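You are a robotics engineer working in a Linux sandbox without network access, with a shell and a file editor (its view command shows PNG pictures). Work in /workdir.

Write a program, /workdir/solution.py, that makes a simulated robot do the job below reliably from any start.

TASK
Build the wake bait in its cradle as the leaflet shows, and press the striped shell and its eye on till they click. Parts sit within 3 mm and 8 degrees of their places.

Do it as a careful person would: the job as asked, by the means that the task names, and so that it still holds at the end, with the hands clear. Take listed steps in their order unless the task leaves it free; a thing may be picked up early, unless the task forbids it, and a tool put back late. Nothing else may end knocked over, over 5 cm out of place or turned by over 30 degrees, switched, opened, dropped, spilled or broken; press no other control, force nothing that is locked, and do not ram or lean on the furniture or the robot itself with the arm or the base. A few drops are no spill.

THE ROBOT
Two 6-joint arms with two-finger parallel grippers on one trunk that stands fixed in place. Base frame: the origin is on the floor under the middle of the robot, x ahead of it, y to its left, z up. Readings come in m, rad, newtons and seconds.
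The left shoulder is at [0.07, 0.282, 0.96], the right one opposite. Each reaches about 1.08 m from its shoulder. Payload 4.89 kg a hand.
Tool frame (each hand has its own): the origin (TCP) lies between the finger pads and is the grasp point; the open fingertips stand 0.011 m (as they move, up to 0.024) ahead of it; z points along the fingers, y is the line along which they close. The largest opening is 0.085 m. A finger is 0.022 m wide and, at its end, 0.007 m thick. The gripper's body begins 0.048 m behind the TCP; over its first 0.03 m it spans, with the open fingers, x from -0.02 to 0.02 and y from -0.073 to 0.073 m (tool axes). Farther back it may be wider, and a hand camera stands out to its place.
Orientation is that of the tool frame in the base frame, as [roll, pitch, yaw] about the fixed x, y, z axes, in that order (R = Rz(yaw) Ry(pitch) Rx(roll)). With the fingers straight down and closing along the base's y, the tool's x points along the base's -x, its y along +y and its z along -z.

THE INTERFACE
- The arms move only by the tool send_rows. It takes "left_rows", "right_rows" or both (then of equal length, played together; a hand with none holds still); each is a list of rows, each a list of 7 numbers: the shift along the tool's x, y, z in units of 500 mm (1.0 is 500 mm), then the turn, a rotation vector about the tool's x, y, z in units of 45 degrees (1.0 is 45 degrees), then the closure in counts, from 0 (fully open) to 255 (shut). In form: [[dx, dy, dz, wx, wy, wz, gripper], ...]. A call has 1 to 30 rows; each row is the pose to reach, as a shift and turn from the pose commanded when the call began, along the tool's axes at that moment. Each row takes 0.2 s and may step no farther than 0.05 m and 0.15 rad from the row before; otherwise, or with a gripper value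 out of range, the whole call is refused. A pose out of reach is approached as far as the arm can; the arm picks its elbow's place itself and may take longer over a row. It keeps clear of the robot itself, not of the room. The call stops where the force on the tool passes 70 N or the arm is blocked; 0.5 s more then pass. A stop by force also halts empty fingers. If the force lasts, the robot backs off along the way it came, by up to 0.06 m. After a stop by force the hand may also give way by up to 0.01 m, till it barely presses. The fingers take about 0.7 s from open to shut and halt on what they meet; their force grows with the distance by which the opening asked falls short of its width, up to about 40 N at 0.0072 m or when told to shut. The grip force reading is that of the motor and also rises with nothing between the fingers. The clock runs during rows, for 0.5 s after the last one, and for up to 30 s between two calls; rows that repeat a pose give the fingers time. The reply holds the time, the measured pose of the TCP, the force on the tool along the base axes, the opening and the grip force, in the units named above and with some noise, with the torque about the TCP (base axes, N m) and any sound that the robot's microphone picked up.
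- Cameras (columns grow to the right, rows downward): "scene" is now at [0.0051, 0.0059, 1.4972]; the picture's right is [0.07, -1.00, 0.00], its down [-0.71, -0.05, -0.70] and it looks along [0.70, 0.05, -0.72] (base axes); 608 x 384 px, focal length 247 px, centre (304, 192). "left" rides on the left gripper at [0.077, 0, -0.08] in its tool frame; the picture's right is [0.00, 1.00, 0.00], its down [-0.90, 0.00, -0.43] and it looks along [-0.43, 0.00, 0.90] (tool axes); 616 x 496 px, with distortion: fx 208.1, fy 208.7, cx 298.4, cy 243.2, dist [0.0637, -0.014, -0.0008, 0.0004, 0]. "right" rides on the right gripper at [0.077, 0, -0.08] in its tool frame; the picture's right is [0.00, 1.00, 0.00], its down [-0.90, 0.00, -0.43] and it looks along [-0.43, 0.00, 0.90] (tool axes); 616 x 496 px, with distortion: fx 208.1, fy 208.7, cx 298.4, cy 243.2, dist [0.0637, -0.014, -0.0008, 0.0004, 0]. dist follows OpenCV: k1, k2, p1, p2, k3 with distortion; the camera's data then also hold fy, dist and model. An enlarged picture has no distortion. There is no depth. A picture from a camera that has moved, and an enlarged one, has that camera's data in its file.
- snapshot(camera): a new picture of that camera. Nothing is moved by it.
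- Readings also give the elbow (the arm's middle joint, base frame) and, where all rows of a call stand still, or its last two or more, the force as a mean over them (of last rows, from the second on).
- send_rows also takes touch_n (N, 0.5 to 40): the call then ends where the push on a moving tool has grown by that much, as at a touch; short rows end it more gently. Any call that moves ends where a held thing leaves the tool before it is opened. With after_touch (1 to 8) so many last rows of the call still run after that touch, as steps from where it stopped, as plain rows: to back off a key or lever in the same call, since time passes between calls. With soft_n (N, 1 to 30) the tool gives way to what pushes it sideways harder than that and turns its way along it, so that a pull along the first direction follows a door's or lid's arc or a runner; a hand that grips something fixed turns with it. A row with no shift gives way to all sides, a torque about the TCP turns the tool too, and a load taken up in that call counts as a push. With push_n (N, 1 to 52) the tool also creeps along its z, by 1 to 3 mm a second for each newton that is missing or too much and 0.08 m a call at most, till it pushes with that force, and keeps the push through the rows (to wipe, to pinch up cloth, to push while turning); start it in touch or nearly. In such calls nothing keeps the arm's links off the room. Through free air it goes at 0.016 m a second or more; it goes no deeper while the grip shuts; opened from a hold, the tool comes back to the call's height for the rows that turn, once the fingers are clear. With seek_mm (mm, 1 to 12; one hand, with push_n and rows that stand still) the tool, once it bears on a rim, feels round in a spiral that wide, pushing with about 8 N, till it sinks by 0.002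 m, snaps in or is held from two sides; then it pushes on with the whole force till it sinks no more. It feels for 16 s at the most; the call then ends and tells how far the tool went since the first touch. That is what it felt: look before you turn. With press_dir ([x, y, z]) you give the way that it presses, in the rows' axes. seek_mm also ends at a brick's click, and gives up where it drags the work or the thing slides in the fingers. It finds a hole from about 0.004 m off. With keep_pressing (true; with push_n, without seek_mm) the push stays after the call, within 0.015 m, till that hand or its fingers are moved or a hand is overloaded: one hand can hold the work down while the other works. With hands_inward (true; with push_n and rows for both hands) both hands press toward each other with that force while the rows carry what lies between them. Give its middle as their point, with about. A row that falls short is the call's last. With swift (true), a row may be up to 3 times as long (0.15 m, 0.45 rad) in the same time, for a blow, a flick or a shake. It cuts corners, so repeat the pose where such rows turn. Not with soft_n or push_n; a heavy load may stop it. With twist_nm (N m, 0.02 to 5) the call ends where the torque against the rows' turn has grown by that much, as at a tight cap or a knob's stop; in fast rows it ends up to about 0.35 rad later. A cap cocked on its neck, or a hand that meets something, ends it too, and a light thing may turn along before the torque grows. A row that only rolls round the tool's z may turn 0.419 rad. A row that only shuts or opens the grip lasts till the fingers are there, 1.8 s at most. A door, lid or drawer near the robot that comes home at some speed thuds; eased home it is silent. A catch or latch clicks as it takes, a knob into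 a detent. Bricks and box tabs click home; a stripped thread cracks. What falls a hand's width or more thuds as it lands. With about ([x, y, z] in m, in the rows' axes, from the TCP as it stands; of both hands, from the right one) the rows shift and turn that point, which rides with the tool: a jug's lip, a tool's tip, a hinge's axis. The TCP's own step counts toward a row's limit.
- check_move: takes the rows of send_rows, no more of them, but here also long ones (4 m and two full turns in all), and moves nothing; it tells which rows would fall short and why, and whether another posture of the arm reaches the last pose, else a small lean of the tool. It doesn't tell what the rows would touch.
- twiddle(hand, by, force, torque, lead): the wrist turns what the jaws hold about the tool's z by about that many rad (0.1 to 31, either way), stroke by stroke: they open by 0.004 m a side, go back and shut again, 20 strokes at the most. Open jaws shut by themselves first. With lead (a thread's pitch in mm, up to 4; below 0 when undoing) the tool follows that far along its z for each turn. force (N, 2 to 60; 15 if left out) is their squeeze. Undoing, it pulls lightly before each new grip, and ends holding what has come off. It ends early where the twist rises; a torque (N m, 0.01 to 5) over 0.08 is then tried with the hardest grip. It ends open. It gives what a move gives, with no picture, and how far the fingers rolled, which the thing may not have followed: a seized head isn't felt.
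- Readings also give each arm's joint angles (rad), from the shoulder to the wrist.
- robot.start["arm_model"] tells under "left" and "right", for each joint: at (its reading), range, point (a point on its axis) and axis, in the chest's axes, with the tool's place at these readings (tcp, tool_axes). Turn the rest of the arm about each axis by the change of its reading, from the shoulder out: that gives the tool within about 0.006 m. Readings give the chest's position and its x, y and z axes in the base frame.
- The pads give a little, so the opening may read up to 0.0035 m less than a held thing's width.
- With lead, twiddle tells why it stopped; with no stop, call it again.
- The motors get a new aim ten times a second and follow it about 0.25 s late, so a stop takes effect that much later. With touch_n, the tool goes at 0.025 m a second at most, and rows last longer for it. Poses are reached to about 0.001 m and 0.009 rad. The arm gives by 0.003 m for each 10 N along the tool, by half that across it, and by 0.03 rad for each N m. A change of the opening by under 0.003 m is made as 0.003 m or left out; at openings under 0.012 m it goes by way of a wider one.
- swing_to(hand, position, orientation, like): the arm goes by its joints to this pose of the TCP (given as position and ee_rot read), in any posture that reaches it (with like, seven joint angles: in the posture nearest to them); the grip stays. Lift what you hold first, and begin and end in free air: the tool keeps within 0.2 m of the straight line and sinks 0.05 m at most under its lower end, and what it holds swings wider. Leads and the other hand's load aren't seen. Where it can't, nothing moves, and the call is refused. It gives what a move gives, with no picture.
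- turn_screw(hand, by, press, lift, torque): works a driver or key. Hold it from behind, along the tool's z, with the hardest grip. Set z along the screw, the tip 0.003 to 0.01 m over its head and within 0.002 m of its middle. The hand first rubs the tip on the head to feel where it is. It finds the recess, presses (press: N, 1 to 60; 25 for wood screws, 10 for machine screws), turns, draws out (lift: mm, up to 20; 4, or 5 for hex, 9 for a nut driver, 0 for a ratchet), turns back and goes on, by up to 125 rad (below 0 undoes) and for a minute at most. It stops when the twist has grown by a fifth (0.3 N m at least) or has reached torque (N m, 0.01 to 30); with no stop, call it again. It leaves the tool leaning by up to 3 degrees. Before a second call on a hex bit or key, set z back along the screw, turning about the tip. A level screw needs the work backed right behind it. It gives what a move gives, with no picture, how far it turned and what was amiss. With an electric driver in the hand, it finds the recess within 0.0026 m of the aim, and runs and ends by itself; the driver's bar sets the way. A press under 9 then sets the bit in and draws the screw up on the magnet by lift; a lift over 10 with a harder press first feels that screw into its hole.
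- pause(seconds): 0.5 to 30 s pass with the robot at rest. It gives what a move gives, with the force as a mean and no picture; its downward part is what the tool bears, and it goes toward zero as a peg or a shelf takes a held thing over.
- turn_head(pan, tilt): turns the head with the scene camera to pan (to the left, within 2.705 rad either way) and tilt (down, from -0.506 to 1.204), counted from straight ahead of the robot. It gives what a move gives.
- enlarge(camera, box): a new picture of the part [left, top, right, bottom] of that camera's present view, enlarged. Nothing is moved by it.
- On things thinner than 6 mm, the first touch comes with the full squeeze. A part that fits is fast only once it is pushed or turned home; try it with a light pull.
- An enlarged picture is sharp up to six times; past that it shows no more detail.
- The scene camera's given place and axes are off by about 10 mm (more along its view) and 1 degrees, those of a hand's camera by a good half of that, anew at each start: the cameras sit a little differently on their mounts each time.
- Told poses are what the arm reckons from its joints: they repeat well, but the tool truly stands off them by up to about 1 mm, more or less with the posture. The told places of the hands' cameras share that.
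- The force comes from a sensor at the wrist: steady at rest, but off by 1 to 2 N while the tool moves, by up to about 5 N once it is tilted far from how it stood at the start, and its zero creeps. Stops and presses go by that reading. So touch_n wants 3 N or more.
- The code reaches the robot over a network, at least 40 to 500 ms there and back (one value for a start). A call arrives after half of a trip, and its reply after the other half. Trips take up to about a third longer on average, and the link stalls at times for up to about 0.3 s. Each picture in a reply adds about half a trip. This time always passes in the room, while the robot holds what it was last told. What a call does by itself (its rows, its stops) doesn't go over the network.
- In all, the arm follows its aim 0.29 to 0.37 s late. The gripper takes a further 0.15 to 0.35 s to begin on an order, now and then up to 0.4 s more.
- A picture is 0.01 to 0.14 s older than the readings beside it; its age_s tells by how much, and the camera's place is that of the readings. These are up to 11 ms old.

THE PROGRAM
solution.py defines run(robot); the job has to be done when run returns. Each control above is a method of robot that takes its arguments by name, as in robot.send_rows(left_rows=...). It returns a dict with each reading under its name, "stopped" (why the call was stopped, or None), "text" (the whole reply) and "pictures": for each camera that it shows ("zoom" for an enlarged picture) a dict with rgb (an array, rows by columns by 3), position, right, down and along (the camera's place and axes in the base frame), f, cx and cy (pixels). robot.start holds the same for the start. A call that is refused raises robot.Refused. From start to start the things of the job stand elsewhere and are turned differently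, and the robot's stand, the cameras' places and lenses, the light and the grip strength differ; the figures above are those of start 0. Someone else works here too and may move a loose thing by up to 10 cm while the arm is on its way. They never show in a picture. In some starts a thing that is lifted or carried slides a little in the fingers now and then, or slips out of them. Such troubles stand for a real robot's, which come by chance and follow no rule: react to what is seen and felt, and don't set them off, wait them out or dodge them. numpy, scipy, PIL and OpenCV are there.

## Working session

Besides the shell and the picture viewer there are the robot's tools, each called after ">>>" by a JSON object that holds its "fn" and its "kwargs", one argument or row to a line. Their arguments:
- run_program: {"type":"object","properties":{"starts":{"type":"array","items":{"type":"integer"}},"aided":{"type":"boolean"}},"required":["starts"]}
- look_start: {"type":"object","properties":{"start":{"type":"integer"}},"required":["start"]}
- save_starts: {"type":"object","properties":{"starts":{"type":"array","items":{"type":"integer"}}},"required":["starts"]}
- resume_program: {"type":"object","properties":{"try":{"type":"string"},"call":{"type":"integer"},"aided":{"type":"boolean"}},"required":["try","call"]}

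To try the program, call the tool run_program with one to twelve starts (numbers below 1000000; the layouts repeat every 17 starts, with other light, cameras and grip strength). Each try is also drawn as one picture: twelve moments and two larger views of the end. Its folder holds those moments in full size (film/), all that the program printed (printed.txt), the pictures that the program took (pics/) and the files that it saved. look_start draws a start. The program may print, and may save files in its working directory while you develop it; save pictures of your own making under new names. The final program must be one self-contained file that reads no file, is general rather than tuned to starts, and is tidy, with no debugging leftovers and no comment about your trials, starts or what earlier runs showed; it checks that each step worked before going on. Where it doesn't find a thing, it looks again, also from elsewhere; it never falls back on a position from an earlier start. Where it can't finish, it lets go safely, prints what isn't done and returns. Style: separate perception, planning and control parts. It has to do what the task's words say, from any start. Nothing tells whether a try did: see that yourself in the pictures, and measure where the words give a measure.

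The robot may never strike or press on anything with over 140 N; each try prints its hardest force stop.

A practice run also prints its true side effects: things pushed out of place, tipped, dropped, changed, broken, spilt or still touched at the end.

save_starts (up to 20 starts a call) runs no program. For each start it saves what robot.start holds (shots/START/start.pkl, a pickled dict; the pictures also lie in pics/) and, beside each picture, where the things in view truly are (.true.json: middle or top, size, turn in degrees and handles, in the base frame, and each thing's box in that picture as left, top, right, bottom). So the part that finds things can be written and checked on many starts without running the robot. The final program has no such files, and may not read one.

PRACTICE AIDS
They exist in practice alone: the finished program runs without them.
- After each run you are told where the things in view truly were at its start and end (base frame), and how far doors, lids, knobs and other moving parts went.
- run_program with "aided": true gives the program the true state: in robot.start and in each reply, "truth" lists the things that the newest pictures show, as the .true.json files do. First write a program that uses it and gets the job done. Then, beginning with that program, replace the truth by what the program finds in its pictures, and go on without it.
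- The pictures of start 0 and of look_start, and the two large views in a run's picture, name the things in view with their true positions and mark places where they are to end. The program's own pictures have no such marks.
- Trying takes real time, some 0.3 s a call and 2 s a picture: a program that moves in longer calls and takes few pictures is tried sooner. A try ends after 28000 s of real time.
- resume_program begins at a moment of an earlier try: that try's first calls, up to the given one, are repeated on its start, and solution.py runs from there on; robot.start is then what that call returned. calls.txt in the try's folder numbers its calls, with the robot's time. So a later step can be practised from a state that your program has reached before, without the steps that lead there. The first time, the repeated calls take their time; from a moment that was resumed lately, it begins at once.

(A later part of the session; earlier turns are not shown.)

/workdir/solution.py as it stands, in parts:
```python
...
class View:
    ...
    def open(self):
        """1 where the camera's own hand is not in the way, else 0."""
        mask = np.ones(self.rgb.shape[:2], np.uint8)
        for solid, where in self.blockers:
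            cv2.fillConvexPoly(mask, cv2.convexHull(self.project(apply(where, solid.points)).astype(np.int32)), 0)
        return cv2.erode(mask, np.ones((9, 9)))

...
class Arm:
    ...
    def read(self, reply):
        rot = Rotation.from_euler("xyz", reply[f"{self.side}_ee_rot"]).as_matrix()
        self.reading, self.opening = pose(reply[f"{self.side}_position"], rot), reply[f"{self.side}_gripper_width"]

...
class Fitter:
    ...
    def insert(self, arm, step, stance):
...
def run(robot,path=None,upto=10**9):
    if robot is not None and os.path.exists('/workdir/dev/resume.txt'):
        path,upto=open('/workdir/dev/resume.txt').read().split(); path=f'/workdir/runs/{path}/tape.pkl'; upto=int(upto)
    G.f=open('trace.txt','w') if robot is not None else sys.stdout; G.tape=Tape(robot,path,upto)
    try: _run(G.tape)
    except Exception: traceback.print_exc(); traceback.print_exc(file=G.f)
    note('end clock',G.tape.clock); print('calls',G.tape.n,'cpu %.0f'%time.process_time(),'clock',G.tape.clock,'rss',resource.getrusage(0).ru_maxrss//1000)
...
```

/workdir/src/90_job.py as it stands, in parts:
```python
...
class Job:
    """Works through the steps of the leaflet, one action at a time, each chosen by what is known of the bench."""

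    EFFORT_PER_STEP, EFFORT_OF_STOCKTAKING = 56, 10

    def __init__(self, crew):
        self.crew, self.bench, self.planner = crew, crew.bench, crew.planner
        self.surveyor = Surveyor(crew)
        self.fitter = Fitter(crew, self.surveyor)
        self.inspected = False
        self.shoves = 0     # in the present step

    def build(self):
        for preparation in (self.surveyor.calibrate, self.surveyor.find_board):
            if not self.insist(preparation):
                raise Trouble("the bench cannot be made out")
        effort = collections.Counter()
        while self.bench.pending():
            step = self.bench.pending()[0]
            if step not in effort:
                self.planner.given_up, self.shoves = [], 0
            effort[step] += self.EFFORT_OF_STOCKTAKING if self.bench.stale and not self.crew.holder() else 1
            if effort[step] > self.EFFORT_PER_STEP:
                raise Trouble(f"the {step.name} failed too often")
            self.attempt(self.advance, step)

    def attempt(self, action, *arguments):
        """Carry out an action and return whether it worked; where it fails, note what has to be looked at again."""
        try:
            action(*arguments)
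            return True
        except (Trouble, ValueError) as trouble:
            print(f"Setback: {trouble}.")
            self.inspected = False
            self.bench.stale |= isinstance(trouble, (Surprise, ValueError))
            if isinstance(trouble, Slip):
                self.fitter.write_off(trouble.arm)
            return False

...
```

```bash
cd /workdir; cat src/38_parts.py src/50_kin.py
```

```text
# ======================================================================================
# Perception: the small parts
# ======================================================================================

class Sheet:
    """A view laid onto the part of a level grid that it covers, with its edges as vectors of twice their angle."""

    def __init__(self, view, grid, height):
        grid = grid.around(np.isfinite(view.overhead(view.open, grid, height)))
        self.view, self.grid, self.height = view, grid, height
        smoothing = 0.4 * grid.cell * view.f / (view.origin[2] - height)
        colour = view.overhead(np.log(blur(view.soft, max(smoothing, 0.3)) + 20), grid, height)
        dx, dy = (cv2.Sobel(colour, cv2.CV_32F, *order) / 8 for order in ((1, 0), (0, 1)))
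        edges = np.dstack([(dx * dx - dy * dy).sum(2), (2 * dx * dy).sum(2)])
        self.reached = np.isfinite(edges[..., 0])
        self.edges = blur(np.nan_to_num(edges / (np.hypot(edges[..., :1], edges[..., 1:]) + 0.04 ** 2)), 0.7)

    def cells(self, points):
        """Where points appear on the sheet."""
        rays = points - self.view.origin
        return self.grid.cells(self.view.origin + rays * (self.height - self.view.origin[2]) / rays[..., 2:])

    def lifted(self, image, grid, height):
        """An image on the sheet as it would lie on another grid, at another height."""
        corner, step = self.cells(np.array([grid.point(0, 0, height), grid.point(1, 1, height)]))
        return cv2.warpAffine(image, np.c_[np.diag(step - corner), corner], grid.size, flags=BACKWARD_WARP, borderValue=np.nan)

    def compactness(self):
        return (self.enclosure() + 0.3 * self.roundness()).astype(np.float16)

    def roundness(self):
        """How far the edges run round each cell like those of a small part, on all sides alike."""
        n = np.arange(-14 * MM, 14.1 * MM, self.grid.cell)
        angle, ring = np.arctan2(n[:, None], n), np.exp(-0.5 * ((np.hypot(n, n[:, None]) - 6.6 * MM) / (2.3 * MM)) ** 2)
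        waves = [np.cos(2 * angle), np.sin(2 * angle), np.cos(angle), np.sin(angle), 1]
        *harmonics, mean = (sum(cv2.filter2D(self.edges[..., i], -1, wave * waves[i] * ring / ring.sum()) for i in (0, 1))
                            for wave in waves)
        return (mean - np.maximum(0.7 * np.hypot(*harmonics[:2]), np.hypot(*harmonics[2:]))).clip(0)

    def enclosure(self):
        """How far each cell has edges on four sides, as near as those of a small part that lies or stands."""
        sides, n = [], round(10 * MM / self.grid.cell)
        for x, y, _ in circle(1, n=16):
            ray = np.zeros((2 * n + 1, 2 * n + 1), np.uint8)
            cv2.line(ray, *((round(n + reach * n * x), round(n + reach * n * y)) for reach in (0.45, 0.95)), 1)
            sides.append(cv2.dilate(blur(self.edges @ np.float32([x * x - y * y, 2 * x * y]), 1), ray))
        return blur(np.reshape(sides, (4, 4, *self.reached.shape)).min(0).max(0).clip(0), 1.5)

    def match(self, shape, at, offsets):
        """How well the shape's marks meet edges, for its pose shifted by each offset."""
        found = marks(shape, at, self.view, 1.5 * MM)
        if len(found.points) < 8:
            return np.zeros(len(offsets))
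        cells = self.cells(apply(at, found.points))
        along = self.cells(apply(at, found.points + 1e-4 * found.along)) - cells
        angle = 2 * np.arctan2(along[:, 0], -along[:, 1])
        edges = sample(self.edges, cells + (self.cells(place(at) + offsets) - self.cells(place(at)))[:, None])
        wave = np.c_[np.cos(angle), np.sin(angle)].astype(np.float32)
        met = (edges[..., 0] * wave[:, 0] + edges[..., 1] * wave[:, 1]).clip(-0.2, 0.6)
        return met.mean(1) - 0.7 * np.linalg.norm(met @ (wave - wave.mean(0)), axis=1) / len(wave)


def spots(tint, sheets, grid, ground, allowed):
    """The places where all sheets show something small of this colour, the clearest first."""
    cues = []
    for sheet in sheets:
        colour = np.nan_to_num(sheet.view.overhead(sheet.view.tint(tint), sheet.grid, sheet.height))
        if tint == LIP.tint:
            cue = blur(colour, 5 * MM / grid.cell)
        else:
            cue = blur(colour, 2 * MM / grid.cell) * sheet.compactness
        cues.append(np.where(sheet.reached, cue, np.nan).astype(np.float32))
    best, heights = np.zeros((2, *ground.shape), np.float32)
    for height in np.arange(ground.min() + 6 * MM, ground.max() + 26 * MM, 3 * MM):
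        layer = consensus((sheet.lifted(cue, grid, height) for sheet, cue in zip(sheets, cues)), 2)
        better = (layer > best) & allowed & (abs(height - ground - 15 * MM) < 10 * MM)
        best[better], heights[better] = layer[better], height
    rows, columns = np.nonzero((best == cv2.dilate(best, grid.disc(7 * MM))) & (best > 0.1))
    order = np.argsort(-best[rows, columns])
    return [grid.point(column, row, heights[row, column]) for row, column in zip(rows[order], columns[order])]


PLUG_RESTS = tilts(((0.7, 8), (np.pi / 2, 24)))[:-12]
RESTS = {
    SLUG: np.delete(PLUG_RESTS, range(1, 9), 0), BARREL: PLUG_RESTS, BALL: tilts(()),
    EYE: pairs(tilts(((0.5, 6), (1.0, 10), (1.4, 12))), FLIPS),
    LIP: pairs(spins(36), turn(Y, [0, np.pi / 2])),
}


def matches(shape, sheets, poses, across, heights):
    """Each pose at the best of some offsets, with its score, the best first. Each sheet may be off by one step."""
    offsets = corners(across, across, heights)
    scores = np.array([[sheet.match(shape, at, offsets) for at in poses] for sheet in sheets])
    scores = scores.reshape(-1, len(across), len(across), len(heights))
    scores = (0.3 * scores + 0.7 * ndimage.maximum_filter(scores, (1, 3, 3, 1))).reshape(len(sheets), len(poses), -1).mean(0)
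    return [(pose(offsets[scores[i].argmax()]) @ poses[i], scores[i].max()) for i in np.argsort(-scores.max(1))]


def lowest(shape, at):
    return apply(at, shape.bulk)[..., 2].min(-1)


def settled(shape, at, floor):
    """The pose laid flat on the floor, if that is about how the part lies. A round part is rolled till its y is level."""
    hull = Solid(np.vstack([body.points for body in shape.bodies]))
    normals, depths = hull.planes[:, :3] @ at[:3, :3].T, -hull.planes @ np.r_[hull.middle, 1]
    tilt = angle_between(normals, -Z)
    face = np.argmin(depths + MM * tilt + (tilt > 0.09))
    rest = nudged(at, np.r_[0 * X, rotvec(swing(normals[face], -Z))])
    rest = shift(z=floor - lowest(shape, rest)) @ rest
    if tilt[face] < 0.09 and distance(rest, at) < 1.5 * MM:
        at = rest
    return at @ turn(Z, np.arctan2(at[2, 1], at[2, 0]) * (shape in AXES))


def coloured(shape, at, views):
    """How far the views show a shape's own colour at a pose (0 to 1)."""
    body = shape.solids[0]
    inner = apply(at, body.middle + 0.75 * (body.points - body.middle))
    share = np.median([sample(view.tint(shape.tint), view.project(inner)[None]).mean() for view in views])
    return ramp(share, 0.35, 0.75) if shape.tint == "grey" else ramp(share, 0.1, 0.4)


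def recognise(shape, sheets, spot, floor, close):
    """The best pose for a small part that rests on or a little above the floor near a spot; close views get a wider search."""
    sheets = sorted(sheets, key=lambda sheet: np.linalg.norm(sheet.view.origin - spot) + ~sheet.view.sees(spot[None])[0])[:4]
    sheets = sheets[:max(2, sum(sheet.view.sees(spot[None])[0] for sheet in sheets))]
    views, body = [sheet.view for sheet in sheets], BARREL if shape is HANGER else shape
    rests = [shift(*spot[:2], floor - lowest(body, rest)) @ rest for rest in RESTS[body]]
    steps = 8 if close or shape is LIP else 4
    across = np.arange(-steps, steps + 1) * (2 if shape is LIP else 1.4) * MM

    def refined(shape, at):
        return fit(shape, at, views, (2, 1.2, 0.7), (3, 3, 3, 20, 20, 20))

    fits = []
    for at, score in matches(body, sheets, rests, across, np.arange(0, FIXTURE_HEIGHT, 2 * MM))[:5 if close else 3]:
        fits.append(refined(body, at))
        fits[-1].likeness = score * coloured(body, fits[-1].pose, views)
    found = max(fits, key=lambda each: each.promise)
    if shape is not HANGER:
        return found
    turned = found.pose @ spins(60)
    low = lowest(HANGER, turned)
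    wires = matches(BARE_WIRE, sheets, turned[low > min(floor, low.max()) - 4 * MM], np.arange(-1, 2) * MM, [0])
    best = max((refined(HANGER, at) for at, _ in wires[:5 if close else 1]), key=lambda each: each.support)
    return Fit(HANGER, best.pose, best.support, found.likeness)


KINDS = ((HANGER,), (EYE,), (LIP,), (SLUG, BALL))


def kind_of(shape):
    return next(kind for kind in KINDS if shape in kind)


def identify(kind, sheets, spot, floor, close=False):
    """The likeliest of some shapes of one colour near a spot."""
    return max((recognise(shape, sheets, spot, floor, close) for shape in kind), key=lambda found: found.promise)


def candidates(kind, sheets, grid, ground, allowed, count):
    """What may be small parts of a kind, none twice. The clearest spots keep some promise even where nothing fits them well."""
    found, kept = [], []
    for rank, spot in enumerate(spots(kind[0].tint, sheets, grid, ground, allowed)[:count]):
        found.append(identify(kind, sheets, spot, ground[grid.index(spot)]))
        found[-1].likeness = max(found[-1].likeness, 0.6 / (2 + rank))
    for each in sorted(found, key=lambda each: -each.promise):
        if each.promise > 0.03 and all(distance(each.pose, other.pose) > 8 * MM for other in kept):
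            kept.append(each)
    return kept


def shaken(found, views):
    """A fit improved by starting it again from nearby poses."""
    jolts = [np.r_[size * MM * axis, 0 * X] for size in (-5, -2.5, 2.5, 5) for axis in (X, Y, Z)]
    jolts += [np.r_[np.cross(9 * MM * Z, tilt), tilt] for tilt in circle(0.2, n=6)]
    for _ in range(3):
        before = found.support
        for jolt in jolts:
            other = fit(found.shape, nudged(found.pose, jolt), views, (3, 1.5, 0.7), (4, 4, 4, 20, 20, 20))
            found = replace(other, likeness=found.likeness) if other.support > found.support + 0.01 else found
        if found.support < before + 0.05:
            break
    return found


def close_up(kind, views, spot, floor):
    """The small part of a kind that close views show at a spot, if any."""
    found = identify(kind, [Sheet(view, Grid(spot, 0.05, MM), spot[2]) for view in views], spot, floor, close=True)
    return shaken(found, views) if found.promise > 0.12 else None


def in_hand(shape, held, tool, view, depth_slack):
    """Fit a part between the pads.

    One view tells its distance only by its size, so that has a slack (mm) of its own; of the edge-on lip it tells next to nothing.
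    """
    at, pad_axis = tool @ held, tool[:3, 1]
    across = unit(np.cross(pad_axis, place(at) - view.origin))
    frame, roll = pose(rot=np.c_[across, pad_axis, np.cross(across, pad_axis)]), 5 if shape is HANGER else 1.5

    def fitted(guess, depth, method=fit):
        slack = (2, 0.7, 0.3, roll, 2.5, roll) if shape is LIP else (2, 0.7, depth, roll, 5, roll)
        return method(shape, guess, [view], (2.4, 1.2, 0.6, 0.3), slack, frame=frame)

    def slid_by(slide, tilt):
        found = fitted(nudged(at, np.r_[slide * 3.5 * MM * across, tilt * min(0.3, 7 * MM / shape.size) * pad_axis]), 3)
        return 0.015 * abs(slide) + 0.05 * abs(tilt) - found.support, found

    kept = fitted(at, depth_slack, refit)
    _, slid = cheaper(*itertools.starmap(slid_by, itertools.product(range(-2, 3), range(-1, 2))))
    if abs((place(kept.pose) - place(at)) @ across) < MM and kept.support > slid.support - 0.12:
        return kept
    return fitted(slid.pose, 1, refit) if shape is HANGER else slid


# ======================================================================================
# Planning: reach, clearance and paths
# ======================================================================================

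class Kinematics:
    """Closed-form joint angles of one arm in its elbow-up posture."""

    def __init__(self, model, chest):
        moving = [0, 1, 3, 4, 5, 6]
        points, axes = np.array(model["point"])[moving] + chest, unit(np.array(model["axis"])[moving])
        tcp, ahead = np.array(model["tcp"]) + chest, np.array(model["tool_axes"][2])
        self.limits = np.array(model["range"])[moving]
        self.base = points[0]
        self.upper, self.fore = (np.linalg.norm(np.cross(points[i + 1] - points[i], axes[1])) for i in (1, 2))
        self.link = abs((points[5] - points[4]) @ axes[4])
        self.hand = (tcp - points[4]) @ ahead
        self.offset = (tcp - self.hand * ahead - self.base) @ axes[1]
        self.mirror = np.sign(axes[0][2])

    def solve(self, tool):
        """For tool poses: the room left to the limits (m), the shoulder's pan, the hand's roll, and the wrist's joints."""
        ahead = tool[..., :3, 2]
        wrist = place(tool) - self.hand * ahead
        v = wrist - self.base
        pan = np.arctan2(v[..., 1], v[..., 0]) - np.arcsin(np.clip(self.offset / np.hypot(v[..., 0], v[..., 1]), -1, 1))
        forward = np.stack([np.cos(pan), np.sin(pan), 0 * pan], -1)
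        side = np.cross(Z, forward)
        link = unit(np.cross(ahead, side))
        inner = wrist - self.link * link
        out, up = ((inner - self.base) * forward).sum(-1), (inner - self.base)[..., 2]
        span = np.hypot(out, up)
        roll = np.arctan2(-(tool[..., :3, 0] * np.cross(link, ahead)).sum(-1), -(tool[..., :3, 0] * link).sum(-1))
        room = np.minimum.reduce([self.upper + self.fore - span, span - 0.25,
                                  0.1 * (self.limits[5, 1] - abs(roll)),
                                  0.1 * (0.93 - abs((ahead * side).sum(-1)))])
        outer = inner - self.offset * side
        joints = np.stack([wrist, inner, outer, outer + 0.2 * (self.base + 0.1 * Z - outer)], -2)
        return room, pan, roll, joints

    def room(self, tool):
        return self.solve(tool)[0]

    def raised(self, tool, height, retreat=0.0):
        """A tool pose lifted to a height and drawn toward the shoulder: by the retreat, or more if only so it stays in reach."""
        back = np.outer(retreat + np.arange(0, 0.1, 4 * MM), unit((self.base - place(tool)) * [1, 1, 0]))
        tools = pose(back + max(height - tool[2, 3], 0) * Z) @ tool
        return tools[np.argmax(self.room(tools) > min(2 * MM, self.room(tool) - 0.1 * MM))]

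    def split(self, tool):
        """A tool pose as its lean (a rotation vector) and its yaw, unwound the way the wrist has to turn."""
        lean = swing(-Z, tool[..., :3, 2])
        _, pan, roll, _ = self.solve(tool)
        near = pan + roll
        return rotvec(lean), near + wrap(heading(inv(lean) @ tool @ DOWN) - near)

    def between(self, start, goal, step, turn_step):
        """Poses on the way from start to goal, the goal included."""
        (lean0, yaw0), (lean1, yaw1) = self.split(start), self.split(goal)
        travel = place(goal) - place(start)
        angle = np.linalg.norm(lean1 - lean0) + abs(yaw1 - yaw0)
        count = max(1, int(np.ceil(max(np.linalg.norm(travel) / step, angle / turn_step))))
        s = np.arange(1, count + 1) / count
        rot = turn(lean0 + s[:, None] * (lean1 - lean0)) @ tool_turn(yaw0 + s * (yaw1 - yaw0))
        return pose(place(start) + s[:, None] * travel, rot[:, :3, :3])


class Terrain:
    """Heights of what stands on the bench, for asking how near a point comes to anything above a floor level."""

    RADII = np.array([0, 1, 2, 3, 4, 6, 8, 11, 15, 20, 26]) * MM

    def __init__(self, grid, heights, floor):
        self.grid, self.floor = grid, floor
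        self.levels = np.empty((*heights.shape, len(self.RADII)), np.float32)
        base = grown = np.where(heights > floor + 1.5 * MM, heights, 0).astype(np.float32)
        for i, (radius, growth) in enumerate(zip(self.RADII, np.diff(self.RADII, prepend=0))):
            grown = cv2.dilate(base, grid.disc(radius)) if radius < 5 * MM else cv2.dilate(grown, grid.disc(growth))
            self.levels[..., i] = grown
        self.sideways = np.r_[0, self.RADII[:-1] + grid.cell / 2]

    def gap(self, points):
        if points.size > 100_000 and len(points) > 1:
            return np.concatenate([self.gap(half) for half in np.array_split(points, 2)])
        rows, columns = self.grid.index(points)
        gaps = np.full(rows.shape, self.RADII[-1])
        near = points[..., 2] < self.levels[rows, columns, -1] + self.RADII[-1]
        above = points[near][:, 2:] - self.levels[rows[near], columns[near]]
        gaps[near] = np.hypot(self.sideways, above.clip(0)).min(1)
        return gaps

    def clearance(self, kin, tools, opening, sweep=0.0):
        """How near the hand and wrist come to anything, for each tool pose."""
        points, berths = hand_points(round(opening / MM), round(sweep / MM))
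        wrist = (kin.solve(tools)[3][:, :, None] + WRIST_BULGE).reshape(len(tools), -1, 3)
        return np.minimum((self.gap(apply(tools, points)) - berths).min(1), self.gap(wrist).min(1) - 10 * MM)


def cheapest(costs, size=60):
    """The indices of the finite costs from the least upward, in batches."""
    order = np.argsort(costs)[:np.isfinite(costs).sum()]
    return [order[i:i + size] for i in range(0, len(order), size)]


def arm_cloud(kin, tool, opening):
    """A search tree of points over a hand and its wrist."""
    wrist = (kin.solve(tool)[3][:, None] + np.vstack([WRIST_BULGE, -WRIST_BULGE])).reshape(-1, 3)
    return cKDTree(np.vstack([apply(tool, hand_points(round(opening / MM))[0]), wrist]))


def plan_path(kin, start, goal, opening, terrain, other, load=np.zeros((1, 3))):
    """Tool poses that lead from start to goal clear of the terrain and of the other arm's points, or None.

    The load is given as points in the tool's frame.
    """
    def gaps(tools):
        near = np.vstack([hand_points(round(opening / MM))[0][::7], load])
        apart = other.query(apply(tools, near), distance_upper_bound=0.03)[0].min(1)
        return np.minimum.reduce([terrain.clearance(kin, tools, opening), terrain.gap(apply(tools, load)).min(1), apart])

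    def sideways(tools, tool):
        return np.linalg.norm((place(tools) - place(tool))[:, :2], axis=1) + 0.1 * np.linalg.norm(rotvec(tools @ inv(tool)), axis=1)

    start_gap, goal_gap = gaps(np.array([start, goal]))
    low, high = sorted((start[2, 3], goal[2, 3]))
    heights = [0, *(low + np.array([0.02, 0.045, 0.08, 0.12, 0.17])), high, high + 0.05]
    for retreat, height in itertools.product((0, 0.06, 0.15, 0.25), sorted(heights)):
        stops = [start, kin.raised(start, height), kin.raised(start, height, retreat),
                 kin.raised(goal, height, retreat), kin.raised(goal, height), goal]
        if retreat > 0.1:
            stops[1], stops[4] = kin.raised(start, start[2, 3] + 0.02), kin.raised(goal, goal[2, 3] + 0.02)
        legs = [(a, b) for a, b in zip(stops, stops[1:]) if not np.allclose(a, b)] or [(start, goal)]
        fine = np.vstack([kin.between(a, b, 0.008, 0.06) for a, b in legs])
        if kin.room(fine).min() < min(1 * MM, kin.room(start) - MM):
            continue
        needed = np.minimum(start_gap + 0.2 * sideways(fine, start), goal_gap + 0.2 * sideways(fine, goal)) - MM
        if (gaps(fine) >= np.minimum(needed, 12 * MM)).all():
            return np.vstack([[*kin.between(a, b, 0.035, 0.12), b] for a, b in legs])
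    return None


def plan_view(kin, mount, yaw, target, direction, reach, terrain, bearing=0.12):
    """A tool pose of about this yaw whose camera sees a target from about the given direction and distance.

    Bearing is the angle from the tool's z toward the fingers at which the target should appear.
    Returns the pose and its cost, which is infinite if there is none.
    """
    rays = tilts(((0.15, 6), (0.3, 8), (0.5, 10), (0.75, 12)))[:, :3, :3] @ unit(direction)
    open_to_sight = terrain.gap(target + rays[:, None] * np.linspace(0.05, reach, 30)[:, None]).min(1) > 0
    rays = rays[(rays[:, 2] > 0.45) & (open_to_sight | ~open_to_sight.any())]
    turns = pairs(tilts(((0.2, 6), (0.4, 10), (0.6, 12))), spins(24) @ DOWN)[:, :3, :3]
    rays, turns = np.repeat(rays, len(turns), 0), np.tile(turns, (len(rays), 1, 1))
    tools = pose(target + reach * rays - turns @ place(mount), turns)
    local = -np.einsum("nji,nj->ni", turns, rays)
    off = np.hypot(1.5 * (np.arctan2(-local[:, 0], local[:, 2]) - bearing), np.arctan2(local[:, 1], local[:, 2]))
    room, pan, roll, _ = kin.solve(tools)
    cost = (4 * angle_between(rays, direction) + 3 * off ** 2 + 0.5 * angle_between(turns[:, :, 2], -Z)
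            + 0.15 * abs(pan + roll - yaw) + 0.3 * ramp(room, 0.03, 0.005))
    for batch in cheapest(np.where((room > 5 * MM) & (off < 0.45), cost, np.inf)):
        free = batch[terrain.clearance(kin, tools[batch], FULL_OPENING) > 14 * MM]
        if len(free):
            return tools[free[0]], cost[free[0]]
    return None, np.inf
```

```bash
cd /workdir; cat src/55_grips.py
```

```text
# ======================================================================================
# Planning: grips
# ======================================================================================

@dataclass
class Pinch:
    """Two facing patches of a part that the pads can bear on. Measures are in millimetres and degrees."""
    frames: np.ndarray      # poses in the part's frame: the origin between the patches, y from one to the other
    width: float
    patch: tuple            # its bounds along the frame's x and z
    enough: float           # the share of the patch that makes a sure grip
    leans: range            # of the fingers about y; at 0 they point along -z
    cost: float = 0.0
    span: float = 0.0       # what the open pads have to pass, where that is more than the width
    blind: float = 0.6      # the cost if a finger hides from the camera what juts out sideways
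    least: float = 0.55     # the fraction of that share which still makes a grip at all


def shell_pinches(patch, enough):
    return [Pinch(shift(x * MM) @ turn(X, roll) @ spins(2), 2 * np.interp(x * MM, *STATIONS.T[:2]) / MM, ((-6, 6), patch), enough,
                  range(-30, 31, 6), 0.025 * abs(x + 8) + 6 * abs(roll))
            for x in (-22, -8, 6, 20) for roll in (0, -0.06, 0.06)]


def edge_pinch(middle, width, length):
    """Across the lip's edges, with the very ends of the pads."""
    return Pinch(shift(y=middle * MM) @ ENDWISE @ turn(Y, np.pi / 2) @ shift(z=0.5 * MM), width,
                 ((-length / 2, length / 2), (-0.2, 1)), 0.6, HALF, 1)


HALF, ROUND = range(-90, 91, 10), range(-180, 180, 10)
ENDWISE = turn(X, [np.pi / 2, -np.pi / 2])
PINCHES = {
    POCKETED: shell_pinches((-8, 0), 0.9),
    STRIPED: shell_pinches((1.5, 7), 0.7),
    SLUG: [Pinch(spins(1), 11, ((-1.5, 1.5), (-8, 8)), 0.33, HALF),
           Pinch(ENDWISE[:1], 18, ((-3, 3), (-3, 3)), 0.8, range(1), 0.5)],
    HANGER: [Pinch(spins(24), 10, ((-1.5, 1.5), (-8, 8)), 0.33, HALF),
             Pinch(ENDWISE[:1], 18, ((-3, 3), (-3, 3)), 0.8, ROUND, 0.5),
             Pinch(shift(24 * MM) @ ENDWISE[:1], 1.6, ((-4, 4), (-4, 4)), 0.75, ROUND, 0.5, blind=8),
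             Pinch(shift(12 * MM) @ spins(4)[1::2], 34, ((-2, 2), (-3, 3)), 0.9, ROUND, 1, least=0.9)],
    BALL: [Pinch(spins(1), 14, ((-1.5, 1.5), (-1.5, 1.5)), 1, range(1))],
    EYE: [Pinch(spins(1), 14, ((-1.5, 1.5), (-2.1, 3)), 0.65, ROUND),
          Pinch(shift(z=-4.4 * MM)[None], 4.8, ((-1, 1), (-2.1, 1.9)), 0.5, ROUND, 0.3, span=14),
          Pinch(ENDWISE, 13, ((-2, 2), (-2, 2)), 1, range(1), 1)],
    LIP: [Pinch(shift(y=-11 * MM) @ spins(4)[1::2], 3, ((-9, 9), (-15, 15)), 0.36, HALF),
          edge_pinch(-14, 35, 8), edge_pinch(15, 15, 14)],
}


@dataclass(eq=False)
class Grips:
    """Tool poses in a part's frame, each with the width held, the width to be passed, and a cost."""
    tools: np.ndarray
    widths: np.ndarray
    spans: np.ndarray
    costs: np.ndarray

    def some(self, indices, count):
        """An even sample of the grips with these indices."""
        return Grips(*(column[indices[::len(indices) // count + 1]] for column in vars(self).values()))


@functools.lru_cache(maxsize=None)
def grips_of(shape):
    """All the ways to lay the pads on a shape so that they bear on a patch and snag nothing else of it."""
    sideways = (0, -3, 3, -6, 6, *range(-20, -7, 2), *range(8, 21, 2))
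    pads = corners(sideways, (0,), range(-14, 13)) * MM

    def covered(points, margin):
        return (abs(points[:, 0] - pads[:, :1]) < 11 * MM + margin) & (points[:, 2] < pads[:, 2:] + margin)

    rows = []
    for pinch in PINCHES[shape]:
        patch = corners(np.linspace(*pinch.patch[0], 9), (0,), np.linspace(*pinch.patch[1], 21)) * MM
        for lean in np.radians(pinch.leans):
            upright = turn(Y, lean) @ DOWN
            seen = apply(inv(upright), patch)
            share = covered(seen, -MM).mean(1) / pinch.enough
            beside = abs(pads[:, 0] - seen[:, 0].mean())
            costs = pinch.cost + 3 * ramp(share, 1, 0.5) ** 1.5 + 0.1 * share + 35 * beside
            for frame in pinch.frames @ upright:
                bulk = apply(inv(frame), shape.bulk)
                jutting = bulk[abs(bulk[:, 1]) > (pinch.width / 2 + 1.2) * MM]
                good = (share > pinch.least) & (pads[:, 2] < seen[:, 2].max() + 3.5 * MM) & ~covered(jutting, 0.6 * MM).any(1)
                hidden = behind_finger(jutting[:, 0] - pads[good, :1], jutting[:, 2] - pads[good, 2:])
                hidden = (hidden & (abs(jutting[:, 1]) < (pinch.width / 2 + 13) * MM)).sum(1) / max(len(jutting), 1)
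                tools = frame @ pose(pads[good] - tip_reach(pinch.width * MM) * Z)
                rows.append((tools, *(np.full(good.sum(), size * MM) for size in (pinch.width, max(pinch.width, pinch.span))),
                             costs[good] + 0.4 * covered(jutting, 1.8 * MM).any(1)[good] + pinch.blind * ramp(hidden, 0.3, 0.8)))
    return Grips(*map(np.concatenate, zip(*rows)))


@dataclass
class Stance:
    """A hand at a part: the poses of both, and how far the pads are apart when shut and when opened."""
    tool: np.ndarray
    part: np.ndarray
    width: float
    opening: float


def best_of(bounds, evaluate, limit=500):
    """The cheapest (cost, result) of an evaluation whose costs never lie under the bounds."""
    best = np.inf, None
    for i in np.argsort(bounds)[:limit]:
        if bounds[i] + 0.03 >= best[0]:
            break
        best = cheaper(best, evaluate(i))
    return best


def tightness(gap, least, ample):
    """A cost that grows from 0 at an ample gap to 1 at the least one, and is infinite beyond."""
    return np.where(gap < least, np.inf, ramp(gap, ample, least) ** 2)


def aversion(tools, shunned):
    """A cost for tool poses that are like those in which something went wrong."""
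    return sum(1.5 * (distance(tools, tool) < 0.03) * ramp(np.linalg.norm(tools - tool, axis=(1, 2)), 0.9, 0.2) for tool in shunned)


class Stances:
    """What it costs one hand to hold a part at a given place, for each of some grips.

    Spares are the amounts by which the pads may open. The part may be held higher by up to the drop.
    """

    STEEPEST = 0.76

    def __init__(self, kin, terrain, shape, at, grips, spares, drop=0.0, shunned=()):
        self.kin, self.terrain, self.grips, self.spares = kin, terrain, grips, spares
        parts = at @ SYMMETRIES[shape]
        self.rows, columns = np.nonzero(-grips.tools[:, :3, 2] @ parts[:, 2, :3].T > np.cos(self.STEEPEST))
        tools = parts[columns] @ grips.tools[self.rows]
        tips = apply(tools, fingertips(grips.widths[self.rows], grips.spans[self.rows] + min(spares)))
        height = tips[..., 2].min(1) - terrain.floor
        lift = np.clip(1.8 * MM - height, 0, drop)
        raised = pose(lift[:, None] * Z)
        self.tools, self.parts = raised @ tools, raised @ parts[columns]
        room = np.minimum(kin.room(self.tools), kin.room(shift(z=0.035) @ self.tools))
        lean, camera_low = angle_between(tools[:, :3, 2], -Z), (-tools[:, 2, 0]).clip(0)
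        self.costs = (1.5 * lean ** 2 + 0.3 * lean + 2 * camera_low ** 2 + 3 * abs(tools[:, 2, 1]) * (shape is not BALL) + 150 * lift
                      + 0.6 * tightness(room, 2 * MM, 20 * MM) + 0.6 * tightness(height + lift, 0.6 * MM, 2.2 * MM))
        self.costs += aversion(tools, shunned)
        possible = np.isfinite(self.costs)
        self.costs[possible] += 4 * (terrain.gap(apply(self.tools[possible], SIGHT_LINE)).min(1) == 0)
        crowding = 2 * tightness(terrain.gap(tips[possible] + lift[possible, None, None] * Z).min(1), 0.4 * MM, 5 * MM)
        self.bounds = np.full(len(grips.costs), np.inf)
        np.minimum.at(self.bounds, self.rows[possible], self.costs[possible] + crowding)
        self.assessed = {}

    def best(self, grip):
        if grip not in self.assessed:
            self.assessed[grip] = self.assess(grip)
        return self.assessed[grip]

    def assess(self, grip):
        """The cost of a grip with the whole hand taken into account, and its best stance."""
        options, best = np.flatnonzero((self.rows == grip) & np.isfinite(self.costs)), (np.inf, None)
        for spare in self.spares if len(options) else ():
            width, opening = self.grips.widths[grip], self.grips.spans[grip] + spare
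            gaps = self.terrain.clearance(self.kin, self.tools[options], opening, opening - width)
            costs = self.costs[options] + 2 * tightness(gaps, 0.4 * MM, 5 * MM) + 100 * (max(self.spares) - spare)
            if costs.min() < best[0]:
                i = options[costs.argmin()]
                best = costs.min(), Stance(self.tools[i], self.parts[i], width, opening)
        return best

    def handiest(self, limit=500):
        """The cost and the stance of the best of all grips."""
        return best_of(self.bounds + self.grips.costs, lambda i: (self.best(i)[0] + self.grips.costs[i], self.best(i)[1]), limit)
```

```bash
cd /workdir; cat src/58_routes.py; cat dev/build.py
```

```text
# ======================================================================================
# Planning: how a part gets to its seat
# ======================================================================================

TAKING_SPARES, LEAVING_SPARES = (11 * MM, 6 * MM), (4 * MM,)
HANDOVER_SPARE, BACK_OFF = 10 * MM, 60 * MM
HANDOVER_COST, DETOUR_COST, DARING_COST = 2.5, 1.5, 3.0


@dataclass
class Route:
    """Which hand takes a part and how; then how it puts it in or passes it on. With neither, it sets it aside."""
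    hand: int
    pick: Stance = None
    put: Stance = None
    handover: tuple = None      # the stances of the giving and the taking hand in the part's frame


@dataclass
class Load:
    """A part in a hand: its pose in the tool's frame, its width between the pads, and the tries left with this grip."""
    shape: Shape
    held: np.ndarray
    width: float
    tries: int = 3


class InHand:
    """Stands in for the stances at the start of a route when the part is held already."""

    def __init__(self, load):
        self.grips = Grips(inv(load.held)[None], np.array([load.width]), np.array([load.width]), np.zeros(1))
        self.bounds = np.zeros(1)

    def best(self, grip):
        return 0.0, None


def box_gap(first, second, relative):
    """A lower bound on the distance between two boxes, for poses of the second in the frame of the first."""
    def one_way(own, other, at):
        middle = at[..., :3, :3] @ other.mean(0) + place(at) - own.mean(0)
        return (abs(middle) - abs(at[..., :3, :3]) @ np.ptp(other, axis=0) / 2 - np.ptp(own, axis=0) / 2).max(-1)

    return np.maximum(one_way(first, second, relative), one_way(second, first, inv(relative)))


def plan_meeting(kins, homes, terrain, board, grips):
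    """A pose for a part, over the board if it can be, at which both hands reach their grips (the left one first)."""
    turns = pairs(tilts([(angle, round(22 * np.sin(angle))) for angle in np.arange(1, 11) * np.pi / 11]), spins(24))
    for x in np.arange(board[0, 3] - 0.08, 0.5, -0.05):
        parts = pairs(pose(corners((x,), (0, -0.12, 0.12), board[2, 3] + np.array([0.12, 0.19, 0.26]))), turns)
        left, right = parts @ grips[0], parts @ grips[1]
        poses = [(kin, tools @ shift(z=-back)) for back in (BACK_OFF, 0) for kin, tools in zip(kins, (left, right))]
        costs = (tightness(np.min([kin.room(tools) for kin, tools in poses], 0), 9 * MM, 30 * MM) + 4 * parts[:, 2, 3]
                 + np.maximum(left[:, 2, 2], right[:, 2, 2]) + 0.6 * (left[:, 1, 2] - right[:, 1, 2]) + abs(parts[:, 1, 3]))
        for batch in cheapest(costs):
            for i in batch[np.min([terrain.clearance(kin, tools[batch], FULL_OPENING) for kin, tools in poses], 0) > 15 * MM]:
                if all(kin.room(kin.between(home, tools[i], 0.02, 0.06)).min() > 5 * MM for home, (kin, tools) in zip(homes, poses)):
                    return parts[i]
    raise Trouble("the hands cannot meet")


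class Planner:
    """Plans for the two arms on the bench as it is known."""

    def __init__(self, kins, homes, bench):
        self.kins, self.homes, self.bench = kins, homes, bench
        self.shunned, self.known = [], (None, None)
        self.given_up = []      # the widths of the grips that ended in setting a part aside, in the present step

    def terrain(self, floor=None, without=None, daring=0):
        heights = self.bench.heights(without, daring)
        if floor is not None:
            return Terrain(self.bench.grid, heights, floor)
        if not np.array_equal(heights, self.known[0]):
            self.known = heights, Terrain(self.bench.grid, heights, self.bench.table - 0.01)
        return self.known[1]

    def grips(self, shape):
        """The grips of a shape; those of a kind that was given up more than once cost more."""
        grips = grips_of(shape)
        extra = (np.isclose(grips.widths[:, None], self.given_up).sum(1) - 1).clip(0)
        return replace(grips, costs=grips.costs + extra - extra.min()) if extra.any() else grips

    def picks(self, part, without, daring=0):
        terrain, grips = self.terrain(self.bench.floor_under(part), without, daring), self.grips(part.shape)
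        return {hand: Stances(kin, terrain, part.shape, part.pose, grips, TAKING_SPARES, 0, self.shunned)
                for hand, kin in enumerate(self.kins)}

    def from_bench(self, part, step):
        """The cost and the best route for a loose part. Where it is hemmed in, the hand has to feel its way to it."""
        best = np.inf, None
        for daring in range(4 if self.bench.hemmed_in(part) else 1):
            if best[0] > DARING_COST * (daring + 2):
                cost, route = self.from_picks(self.picks(part, part, daring), part, step)
                best = cheaper(best, (cost + DARING_COST * daring, route))
        return best

    def from_picks(self, starts, part, step):
        best = self.onward(starts, step, part)
        cost, pick, hand = cheaper(*((*start.handiest(), hand) for hand, start in starts.items()))
        if cost + DETOUR_COST + 0.5 < best[0]:
            load = Load(part.shape, inv(pick.tool) @ pick.part, pick.width)
            best = cheaper(best, (cost + self.detour(hand, pick.tool, load, step, part), Route(hand, pick)))
        return best

    def from_hand(self, hand, tool, load, step):
        """The best route for a part that is held."""
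        best = self.onward({hand: InHand(load)}, step)
        if best[0] > DETOUR_COST + 0.5:
            best = cheaper((self.detour(hand, tool, load, step), Route(hand)), best)
        return best[1]

    def detour(self, hand, tool, load, step, part=None):
        """What it costs to set a part down in the open and to take it from there."""
        stance = self.aside(hand, tool, load, part)
        if stance is None:
            return np.inf
        return DETOUR_COST + min(self.onward(self.picks(Fit(load.shape, stance.part, 1), part), step, part)[0], 12)

    def onward(self, starts, step, part=None):
        terrain = self.terrain(self.bench.lure[2, 3] + step.floor, part)
        best = np.inf, None

        @functools.lru_cache(maxsize=None)
        def puts(hand, grips):
            return Stances(self.kins[hand], terrain, step.shape, self.bench.seat(step), grips, LEAVING_SPARES, step.drop, self.shunned)

        for hand, start in starts.items():
            end, costs = puts(hand, start.grips), start.grips.costs
            direct = best_of(costs + start.bounds + end.bounds, lambda i: (
                costs[i] + start.best(i)[0] + end.best(i)[0], Route(hand, start.best(i)[1], end.best(i)[1])))
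            best = cheaper(best, direct)
        for hand, start in starts.items():
            if best[0] > HANDOVER_COST + 1 + (start.bounds + start.grips.costs).min():
                best = cheaper(best, self.passed_on(hand, start, puts(1 - hand, grips_of(step.shape)), step.shape))
        return best

    def passed_on(self, hand, start, end, shape):
        """The best route in which one hand passes the part to the other."""
        grips = end.grips
        chosen = np.argsort(grips.costs + end.bounds)[:120]
        end_costs = np.array([grips.costs[i] + end.best(i)[0] for i in chosen])
        chosen, end_costs = chosen[np.isfinite(end_costs)], end_costs[np.isfinite(end_costs)]
        if not len(chosen):
            return np.inf, None
        symmetries = SYMMETRIES[shape][np.arange(len(SYMMETRIES[shape])) % 6 < 2]
        takers, end_costs = pairs(symmetries, grips.tools[chosen]), np.tile(end_costs, len(symmetries))
        width = grips.widths[chosen[0]]
        taking = Stance(None, np.eye(4), width, grips.spans[chosen[0]] + HANDOVER_SPARE)
        taker_hulls = hand_hulls(width, taking.opening)

        def fitting(i, boxes):
            """For each taking grip, its cost beside giving grip i, judged by the first boxes of both hands."""
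            relative = inv(start.grips.tools[i]) @ takers
            costs = np.where(relative[:, 2, 2] < 0.3, end_costs - 0.3 * (1 - relative[:, 2, 2]) + 0.6, np.inf)
            hulls = hand_hulls(start.grips.widths[i], start.grips.widths[i] + HANDOVER_SPARE)
            for a, b in itertools.product(range(boxes), repeat=2):
                open_ = np.isfinite(costs)
                gap = box_gap(hulls[a], taker_hulls[b], relative[open_])
                costs[open_] += 1.5 * tightness(gap, 0.7 * MM, 4 * MM) if a == b == 0 else tightness(gap, 4 * MM, 8 * MM)
            return costs

        def evaluate(i):
            costs = HANDOVER_COST + start.grips.costs[i] + start.best(i)[0] + fitting(i, 4)
            giving = Stance(start.grips.tools[i], np.eye(4), start.grips.widths[i], start.grips.widths[i] + HANDOVER_SPARE)
            return costs.min(), Route(hand, start.best(i)[1], handover=(giving, replace(taking, tool=takers[costs.argmin()])))

        bounds = HANDOVER_COST + start.grips.costs + start.bounds
        bounds[np.argsort(bounds)[1200:]] = np.inf
        for i in np.flatnonzero(np.isfinite(bounds)):
            bounds[i] += fitting(i, 1).min()
        return best_of(bounds, evaluate)

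    def meeting(self, route):
        """The stances of the giving and the taking hand in the air."""
        grips = [stance.tool for stance in route.handover][::1 - 2 * route.hand]
        part = plan_meeting(self.kins, self.homes, self.terrain(), self.bench.board, grips)
        return [replace(stance, tool=part @ stance.tool, part=part) for stance in route.handover]

    def headroom(self, hand, part, stance):
        """How far above a stance the hand is clear of the part and of all else."""
        tips = apply(stance.tool, fingertips(stance.width, stance.opening))[:, 2].min()
        lifts = apply(part.pose, part.shape.bulk)[:, 2].max() - tips + np.arange(5, 130, 5) * MM
        gaps = self.terrain().clearance(self.kins[hand], pose(np.outer(lifts, Z)) @ stance.tool, stance.opening)
        return lifts[np.argmax(np.minimum(gaps, 0.4 * MM))]

    def lookout(self, hand, step, stance):
        """Where a hand waits over the lure so that its camera sees both the part and its seat."""
        hover = shift(z=step.entry + 15 * MM) @ stance.tool
        if step.shape not in SHELLS:
            return hover
        tools = pose(np.outer((0.06, -0.06, 0.04, -0.04), self.bench.lure[:3, 1]) + 0.015 * Z) @ hover
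        kin = self.kins[hand]
        gaps = np.minimum(kin.room(tools), self.terrain().clearance(kin, tools, stance.opening))
        return tools[np.argmax(np.minimum(gaps, 12 * MM))]

    def openness(self, points, floor, without):
        """How far points lie from the nearest thing on a floor, or from its edge."""
        bare = abs(self.bench.heights(without) - floor) < MM
        return cv2.distanceTransform(bare.astype(np.uint8), cv2.DIST_L2, 5)[self.bench.grid.index(points)] * self.bench.grid.cell

    def farness(self, points):
        """From 0 where a hand can stand upright over the points to 1 where neither can."""
        return ramp(np.max([kin.room(pose(points + 0.06 * Z) @ DOWN) for kin in self.kins], 0), 0.025, -0.02)

    def aside(self, hand, tool, load, without=None):
        """The stance in which a hand sets its load down on a clear spot of the board, or None."""
        kin, board, opening = self.kins[hand], self.bench.board, load.width + 6 * MM
        if angle_between(tool[:3, 2], -Z) > Stances.STEEPEST + 0.05:
            tool = swing(tool[:3, 2], -Z) @ tool
        tool, bulk = pose(rot=tool[:3, :3]), apply(load.held, load.shape.bulk)
        depth = min(apply(tool, bulk)[:, 2].min(), apply(tool, fingertips(load.width, opening))[:, 2].min())
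        spots = apply(board, corners(np.linspace(-0.15, 0.15, 21), np.linspace(-0.255, 0.255, 35), (-depth,)))
        tools = pairs(pose(spots), spins(16) @ tool)
        parts = tools @ load.held
        room = self.openness(apply(tools, bulk[::len(bulk) // 25]), board[2, 3], without).min(1)
        costs = (3 * tightness(room, 5 * MM, 40 * MM) + tightness(kin.room(shift(z=0.04) @ tools), 3 * MM, 20 * MM)
                 + 2 * self.farness(place(parts)) + distance(parts, board))
        for shunned in self.shunned:
            costs += 2 * ramp(distance(tools, shunned), 0.1, 0.02)
        terrain = self.terrain(board[2, 3], without)
        for batch in cheapest(costs):
            for i in batch[terrain.clearance(kin, tools[batch], opening) > 4 * MM]:
                return Stance(tools[i], parts[i], load.width, opening)
        return None

    def pulls(self, part, floor):
        """Level moves that would draw a shell broadside into the open, and their costs."""
        moves = np.vstack([circle(length, n=24) for length in (0.02, 0.03, 0.04, 0.05)]) @ level(part.pose)[:3, :3].T
        ways = apply(part.pose, part.shape.bulk[::4]) + np.multiply.outer((0.3, 0.5, 0.75, 1), moves)[:, :, None]
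        room = self.openness(ways, floor, part).min(2)
        costs = 2 * tightness(room[-1] * (room.min(0) > 0), 3 * MM, 25 * MM) + 30 * (0.05 - np.linalg.norm(moves, axis=1))
        lengthwise = abs(unit(moves) @ part.pose[:3, 0])
        return moves, np.where(lengthwise < 0.6, costs + 4 * lengthwise, np.inf)

    def rake(self, part):
        """The cost, and the hand, its stance behind a shell that lies too far off, and the move by which it draws it nearer."""
        floor, bulk, best = self.bench.floor_under(part), apply(part.pose, part.shape.bulk), (np.inf, None)
        width, height = 0.07, 3 * MM
        with_part, without_part = self.terrain(floor), self.terrain(floor, part)
        leans = pairs(turn(Y, np.radians(np.arange(0, 56, 5))), spins(2) @ DOWN)
        for (hand, kin), (move, cost) in itertools.product(enumerate(self.kins), list(zip(*self.pulls(part, floor)))):
            ahead = unit(move)
            nearing = ahead @ unit((kin.base - place(part.pose)) * [1, 1, 0])
            if nearing < 0.6 or cost >= best[0]:
                continue
            tools = turn(Z, np.arctan2(move[1], move[0])) @ leans
            tips = apply(tools, fingertips(width, width))
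            rear = place(part.pose) + ahead * ((bulk - place(part.pose)) @ ahead).min()
            spots = rear - np.outer((tips @ ahead).max(1), ahead)
            tools = pose(np.c_[spots[:, :2], floor + height - tips[..., 2].min(1)]) @ tools
            tools = pairs(pose(np.outer(np.arange(4, 30, 3) * -MM, ahead)), tools)
            costs = (cost + 1 - nearing + tightness(kin.room(shift(z=0.03) @ tools), 2 * MM, 15 * MM)
                     + angle_between(tools[:, :3, 2], -Z) + aversion(tools, self.shunned))
            for batch in cheapest(np.where(costs < best[0], costs, np.inf)):
                gaps = with_part.clearance(kin, tools[batch], width)
                for i, gap in zip(batch[gaps > 3 * MM], gaps[gaps > 3 * MM]):
                    way = move + ahead * gap
                    if costs[i] < best[0] and without_part.clearance(kin, pose(np.linspace(0, way, 6)) @ tools[i], width).min() > 2 * MM:
                        best = costs[i], (hand, Stance(tools[i], part.pose, width, width), way)
        return best

    def slides(self, part, terrain):
        """Level moves after which a part could be gripped, and their costs. A plug would roll away across its axis."""
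        bench, bulk, grips = self.bench, apply(part.pose, part.shape.bulk[::3]), grips_of(part.shape)
        moves = np.vstack([circle(length * MM, n=24) for length in (14, 22, 34, 50, 70, 100, 135)]) @ bench.cradle[:3, :3].T
        ways = bulk + np.multiply.outer(np.linspace(0, 1, 12), moves)[:, :, None]
        snagged = (terrain.gap(ways) == 0).mean(2)
        overhang = (bench.flat[bench.grid.index(ways[-1])] < terrain.floor - MM).mean(1)
        brink = min(part.pose[0, 3] - 2 * MM, apply(bench.board, BOARD_EDGE)[:, 0].min() - 5 * MM)
        costs = 4 * overhang + 12 * np.linalg.norm(moves, axis=1) + 30 * (snagged.max(0) - snagged[0])
        costs += 3 * (part.shape in (SLUG, HANGER)) * abs(unit(moves) @ np.cross(part.pose[:3, 2], Z))
        costs[(snagged.max(0) > snagged[0] + 0.04) | (part.pose[0, 3] + moves[:, 0] < brink)] = np.inf
        few = grips.some(np.flatnonzero(grips.costs < 3), 6000 // len(SYMMETRIES[part.shape]))
        for i in np.flatnonzero(np.isfinite(costs)):
            costs[i] += min(Stances(kin, terrain, part.shape, pose(moves[i]) @ part.pose, few, (18 * MM,)).handiest(40)[0]
                            for kin in self.kins)
        return moves, costs

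    def drag(self, part):
        """The cost, and the hand, its stance on top of a part that cannot be gripped, and the move by which it slides the part."""
        terrain, best = self.terrain(min(self.bench.floor_under(part), self.bench.board[2, 3]), part), (np.inf, None)
        width, count = (35 * MM, 2) if part.shape in SHELLS else (0.0, 12)
        body = apply(part.pose, part.shape.solids[0].points)
        top = np.r_[(place(part.pose) if part.shape in SHELLS else body.mean(0))[:2], body[:, 2].max()]
        tools = pose(rot=level(part.pose)[:3, :3]) @ pairs(spins(count), turn(Y, np.radians(np.arange(-20, 41, 10)))) @ DOWN
        tips = apply(tools, fingertips(width, width))
        tools = pose(top - np.average(tips, 1, np.exp(-tips[..., 2:] / MM) + 0 * tips)) @ tools
        moves, move_costs = self.slides(part, terrain)
        for move, cost in sorted(zip(moves, move_costs), key=lambda each: each[1]):
            ways = pose(np.linspace(0, move, 5) - 2 * MM * Z)[:, None] @ tools
            for hand, kin in enumerate(self.kins) if cost < best[0] else ():
                gaps = terrain.clearance(kin, ways.reshape(-1, 4, 4), width).reshape(5, -1).min(0)
                costs = (cost + tightness(kin.room(shift(z=0.03) @ ways).min(0), 2 * MM, 15 * MM) + tightness(gaps, 0.4 * MM, 5 * MM)
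                         + 2 * angle_between(tools[:, :3, 2], -Z) + aversion(tools, self.shunned))
                best = cheaper(best, (costs.min(), (hand, Stance(tools[costs.argmin()], part.pose, width, max(width, 0.04)), move)))
        return best

    def pressing(self, point):
        """The hand, and the pose in which its shut fingertips stand on a point."""
        tools = pose(point) @ pairs(tilts(((0.1, 8), (0.2, 8), (0.3, 8))), spins(12) @ DOWN @ shift(z=-tip_reach(0)))
        costs = np.array([tightness(kin.room(shift(z=0.03) @ tools), 2 * MM, 15 * MM) + 6 * angle_between(tools[:, :3, 2], -Z)
                          - 0.1 * kin.room(tools) + 0.3 * abs(tools[:, :3, 1] @ self.bench.lure[:3, 0]) for kin in self.kins])
        hand, i = np.unravel_index(costs.argmin(), costs.shape)
        if not np.isfinite(costs.min()):
            raise Trouble("the lure is out of reach")
        return hand, tools[i]


import sys,glob
src=''.join(open(f).read() for f in sorted(glob.glob('/workdir/src/*.py')))
extra=''.join('\n\n'+open(f).read() for f in sys.argv[1:])
open('/workdir/solution.py','w').write(src.rstrip('\n')+'\n'+extra)
```

```bash
cd /workdir; cp -r src dev/src_ctx13; python3 - <<'E'
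import sys; sys.path.insert(0,'/workdir/dev')
p='/workdir/src/90_job.py'
s=open(p).read()
def sub(a,b):
    global s
    assert s.count(a)==1,a
    s=s.replace(a,b)
sub('''    EFFORT_PER_STEP, EFFORT_OF_STOCKTAKING = 56, 10
''','''    EFFORT_PER_STEP, EFFORT_OF_STOCKTAKING = 72, 10
    PATIENCE = 5        # setbacks in one step after which the whole bench is looked at again
    NOTHING_TO_GO_BY = (ValueError, IndexError, cv2.error)      # what comes of computing with a picture that shows too little
''')
sub('''        self.shoves = 0     # in the present step
''','''        self.shoves = self.setbacks = 0     # in the present step
''')
sub('''                self.planner.given_up, self.shoves = [], 0
''','''                self.planner.given_up, self.shoves, self.setbacks = [], 0, 0
''')
sub('''        except (Trouble, ValueError) as trouble:
            print(f"Setback: {trouble}.")
            self.inspected = False
            self.bench.stale |= isinstance(trouble, (Surprise, ValueError))
''','''        except (Trouble, *self.NOTHING_TO_GO_BY) as trouble:
            print(f"Setback: {trouble}.")
            self.inspected, self.setbacks = False, self.setbacks + 1
            if isinstance(trouble, (Surprise, *self.NOTHING_TO_GO_BY)) or self.setbacks % self.PATIENCE == 0:
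                self.bench.stale = True
''')
open(p,'w').write(s)
E
python3 dev/build.py; python3 -c "import solution; print('ok')"; awk 'length>135' solution.py | wc -l; grep -n "print(" solution.py; grep -n -i "open(\|trial\|start 0\|debug\|truth" solution.py; ls dev/resume.txt; cat runs/034_start25/printed.txt | tail -20; ls runs/034_start25
```

```text
ok
5
181:        rows, columns = np.nonzero(grid.footprint(apply(at, self.points)))
220:    def footprint(self, points, margin=0.0):
759:        inside, grown = (stencil.footprint(apply(at, body), margin) for margin in (0, 15 * MM))
779:    mask = morphed((np.max(layers, 0) > 0.65) & grid.footprint(apply(board, BOARD_EDGE)), cv2.MORPH_OPEN, grid.disc(2 * MM))
1070:        return self.grid.footprint(apply(at, shape.bulk), margin)
1143:            allowed &= ~self.grid.footprint(circle(8 * MM, peg))
1146:                allowed &= ~self.grid.footprint(apply(at, loop), 3 * MM)
1155:            self.fixed[self.grid.footprint(circle(5 * MM, place(part.pose)))] = bottom + 2 * MM
2152:        on_board = grid.footprint(apply(bench.board, BOARD_EDGE), 0.04)
2513:            print(f"Setback: {trouble}.")
2593:        print(f"Not done: {left}." if left else "The wake bait is built; the striped shell and the eye have clicked.")
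2604:        print(f"Stopped: {trouble}." + ("" if job else " Nothing is built."))
503:    def open(self):
The wake bait is built; the striped shell and the eye have clicked.
calls 580 cpu 145 clock 1416.4 rss 353
calls.txt
film
film.png
log.pkl
pics
printed.txt
solution.py
tape.pkl
trace.txtls: cannot access 'dev/resume.txt': No such file or directory
```

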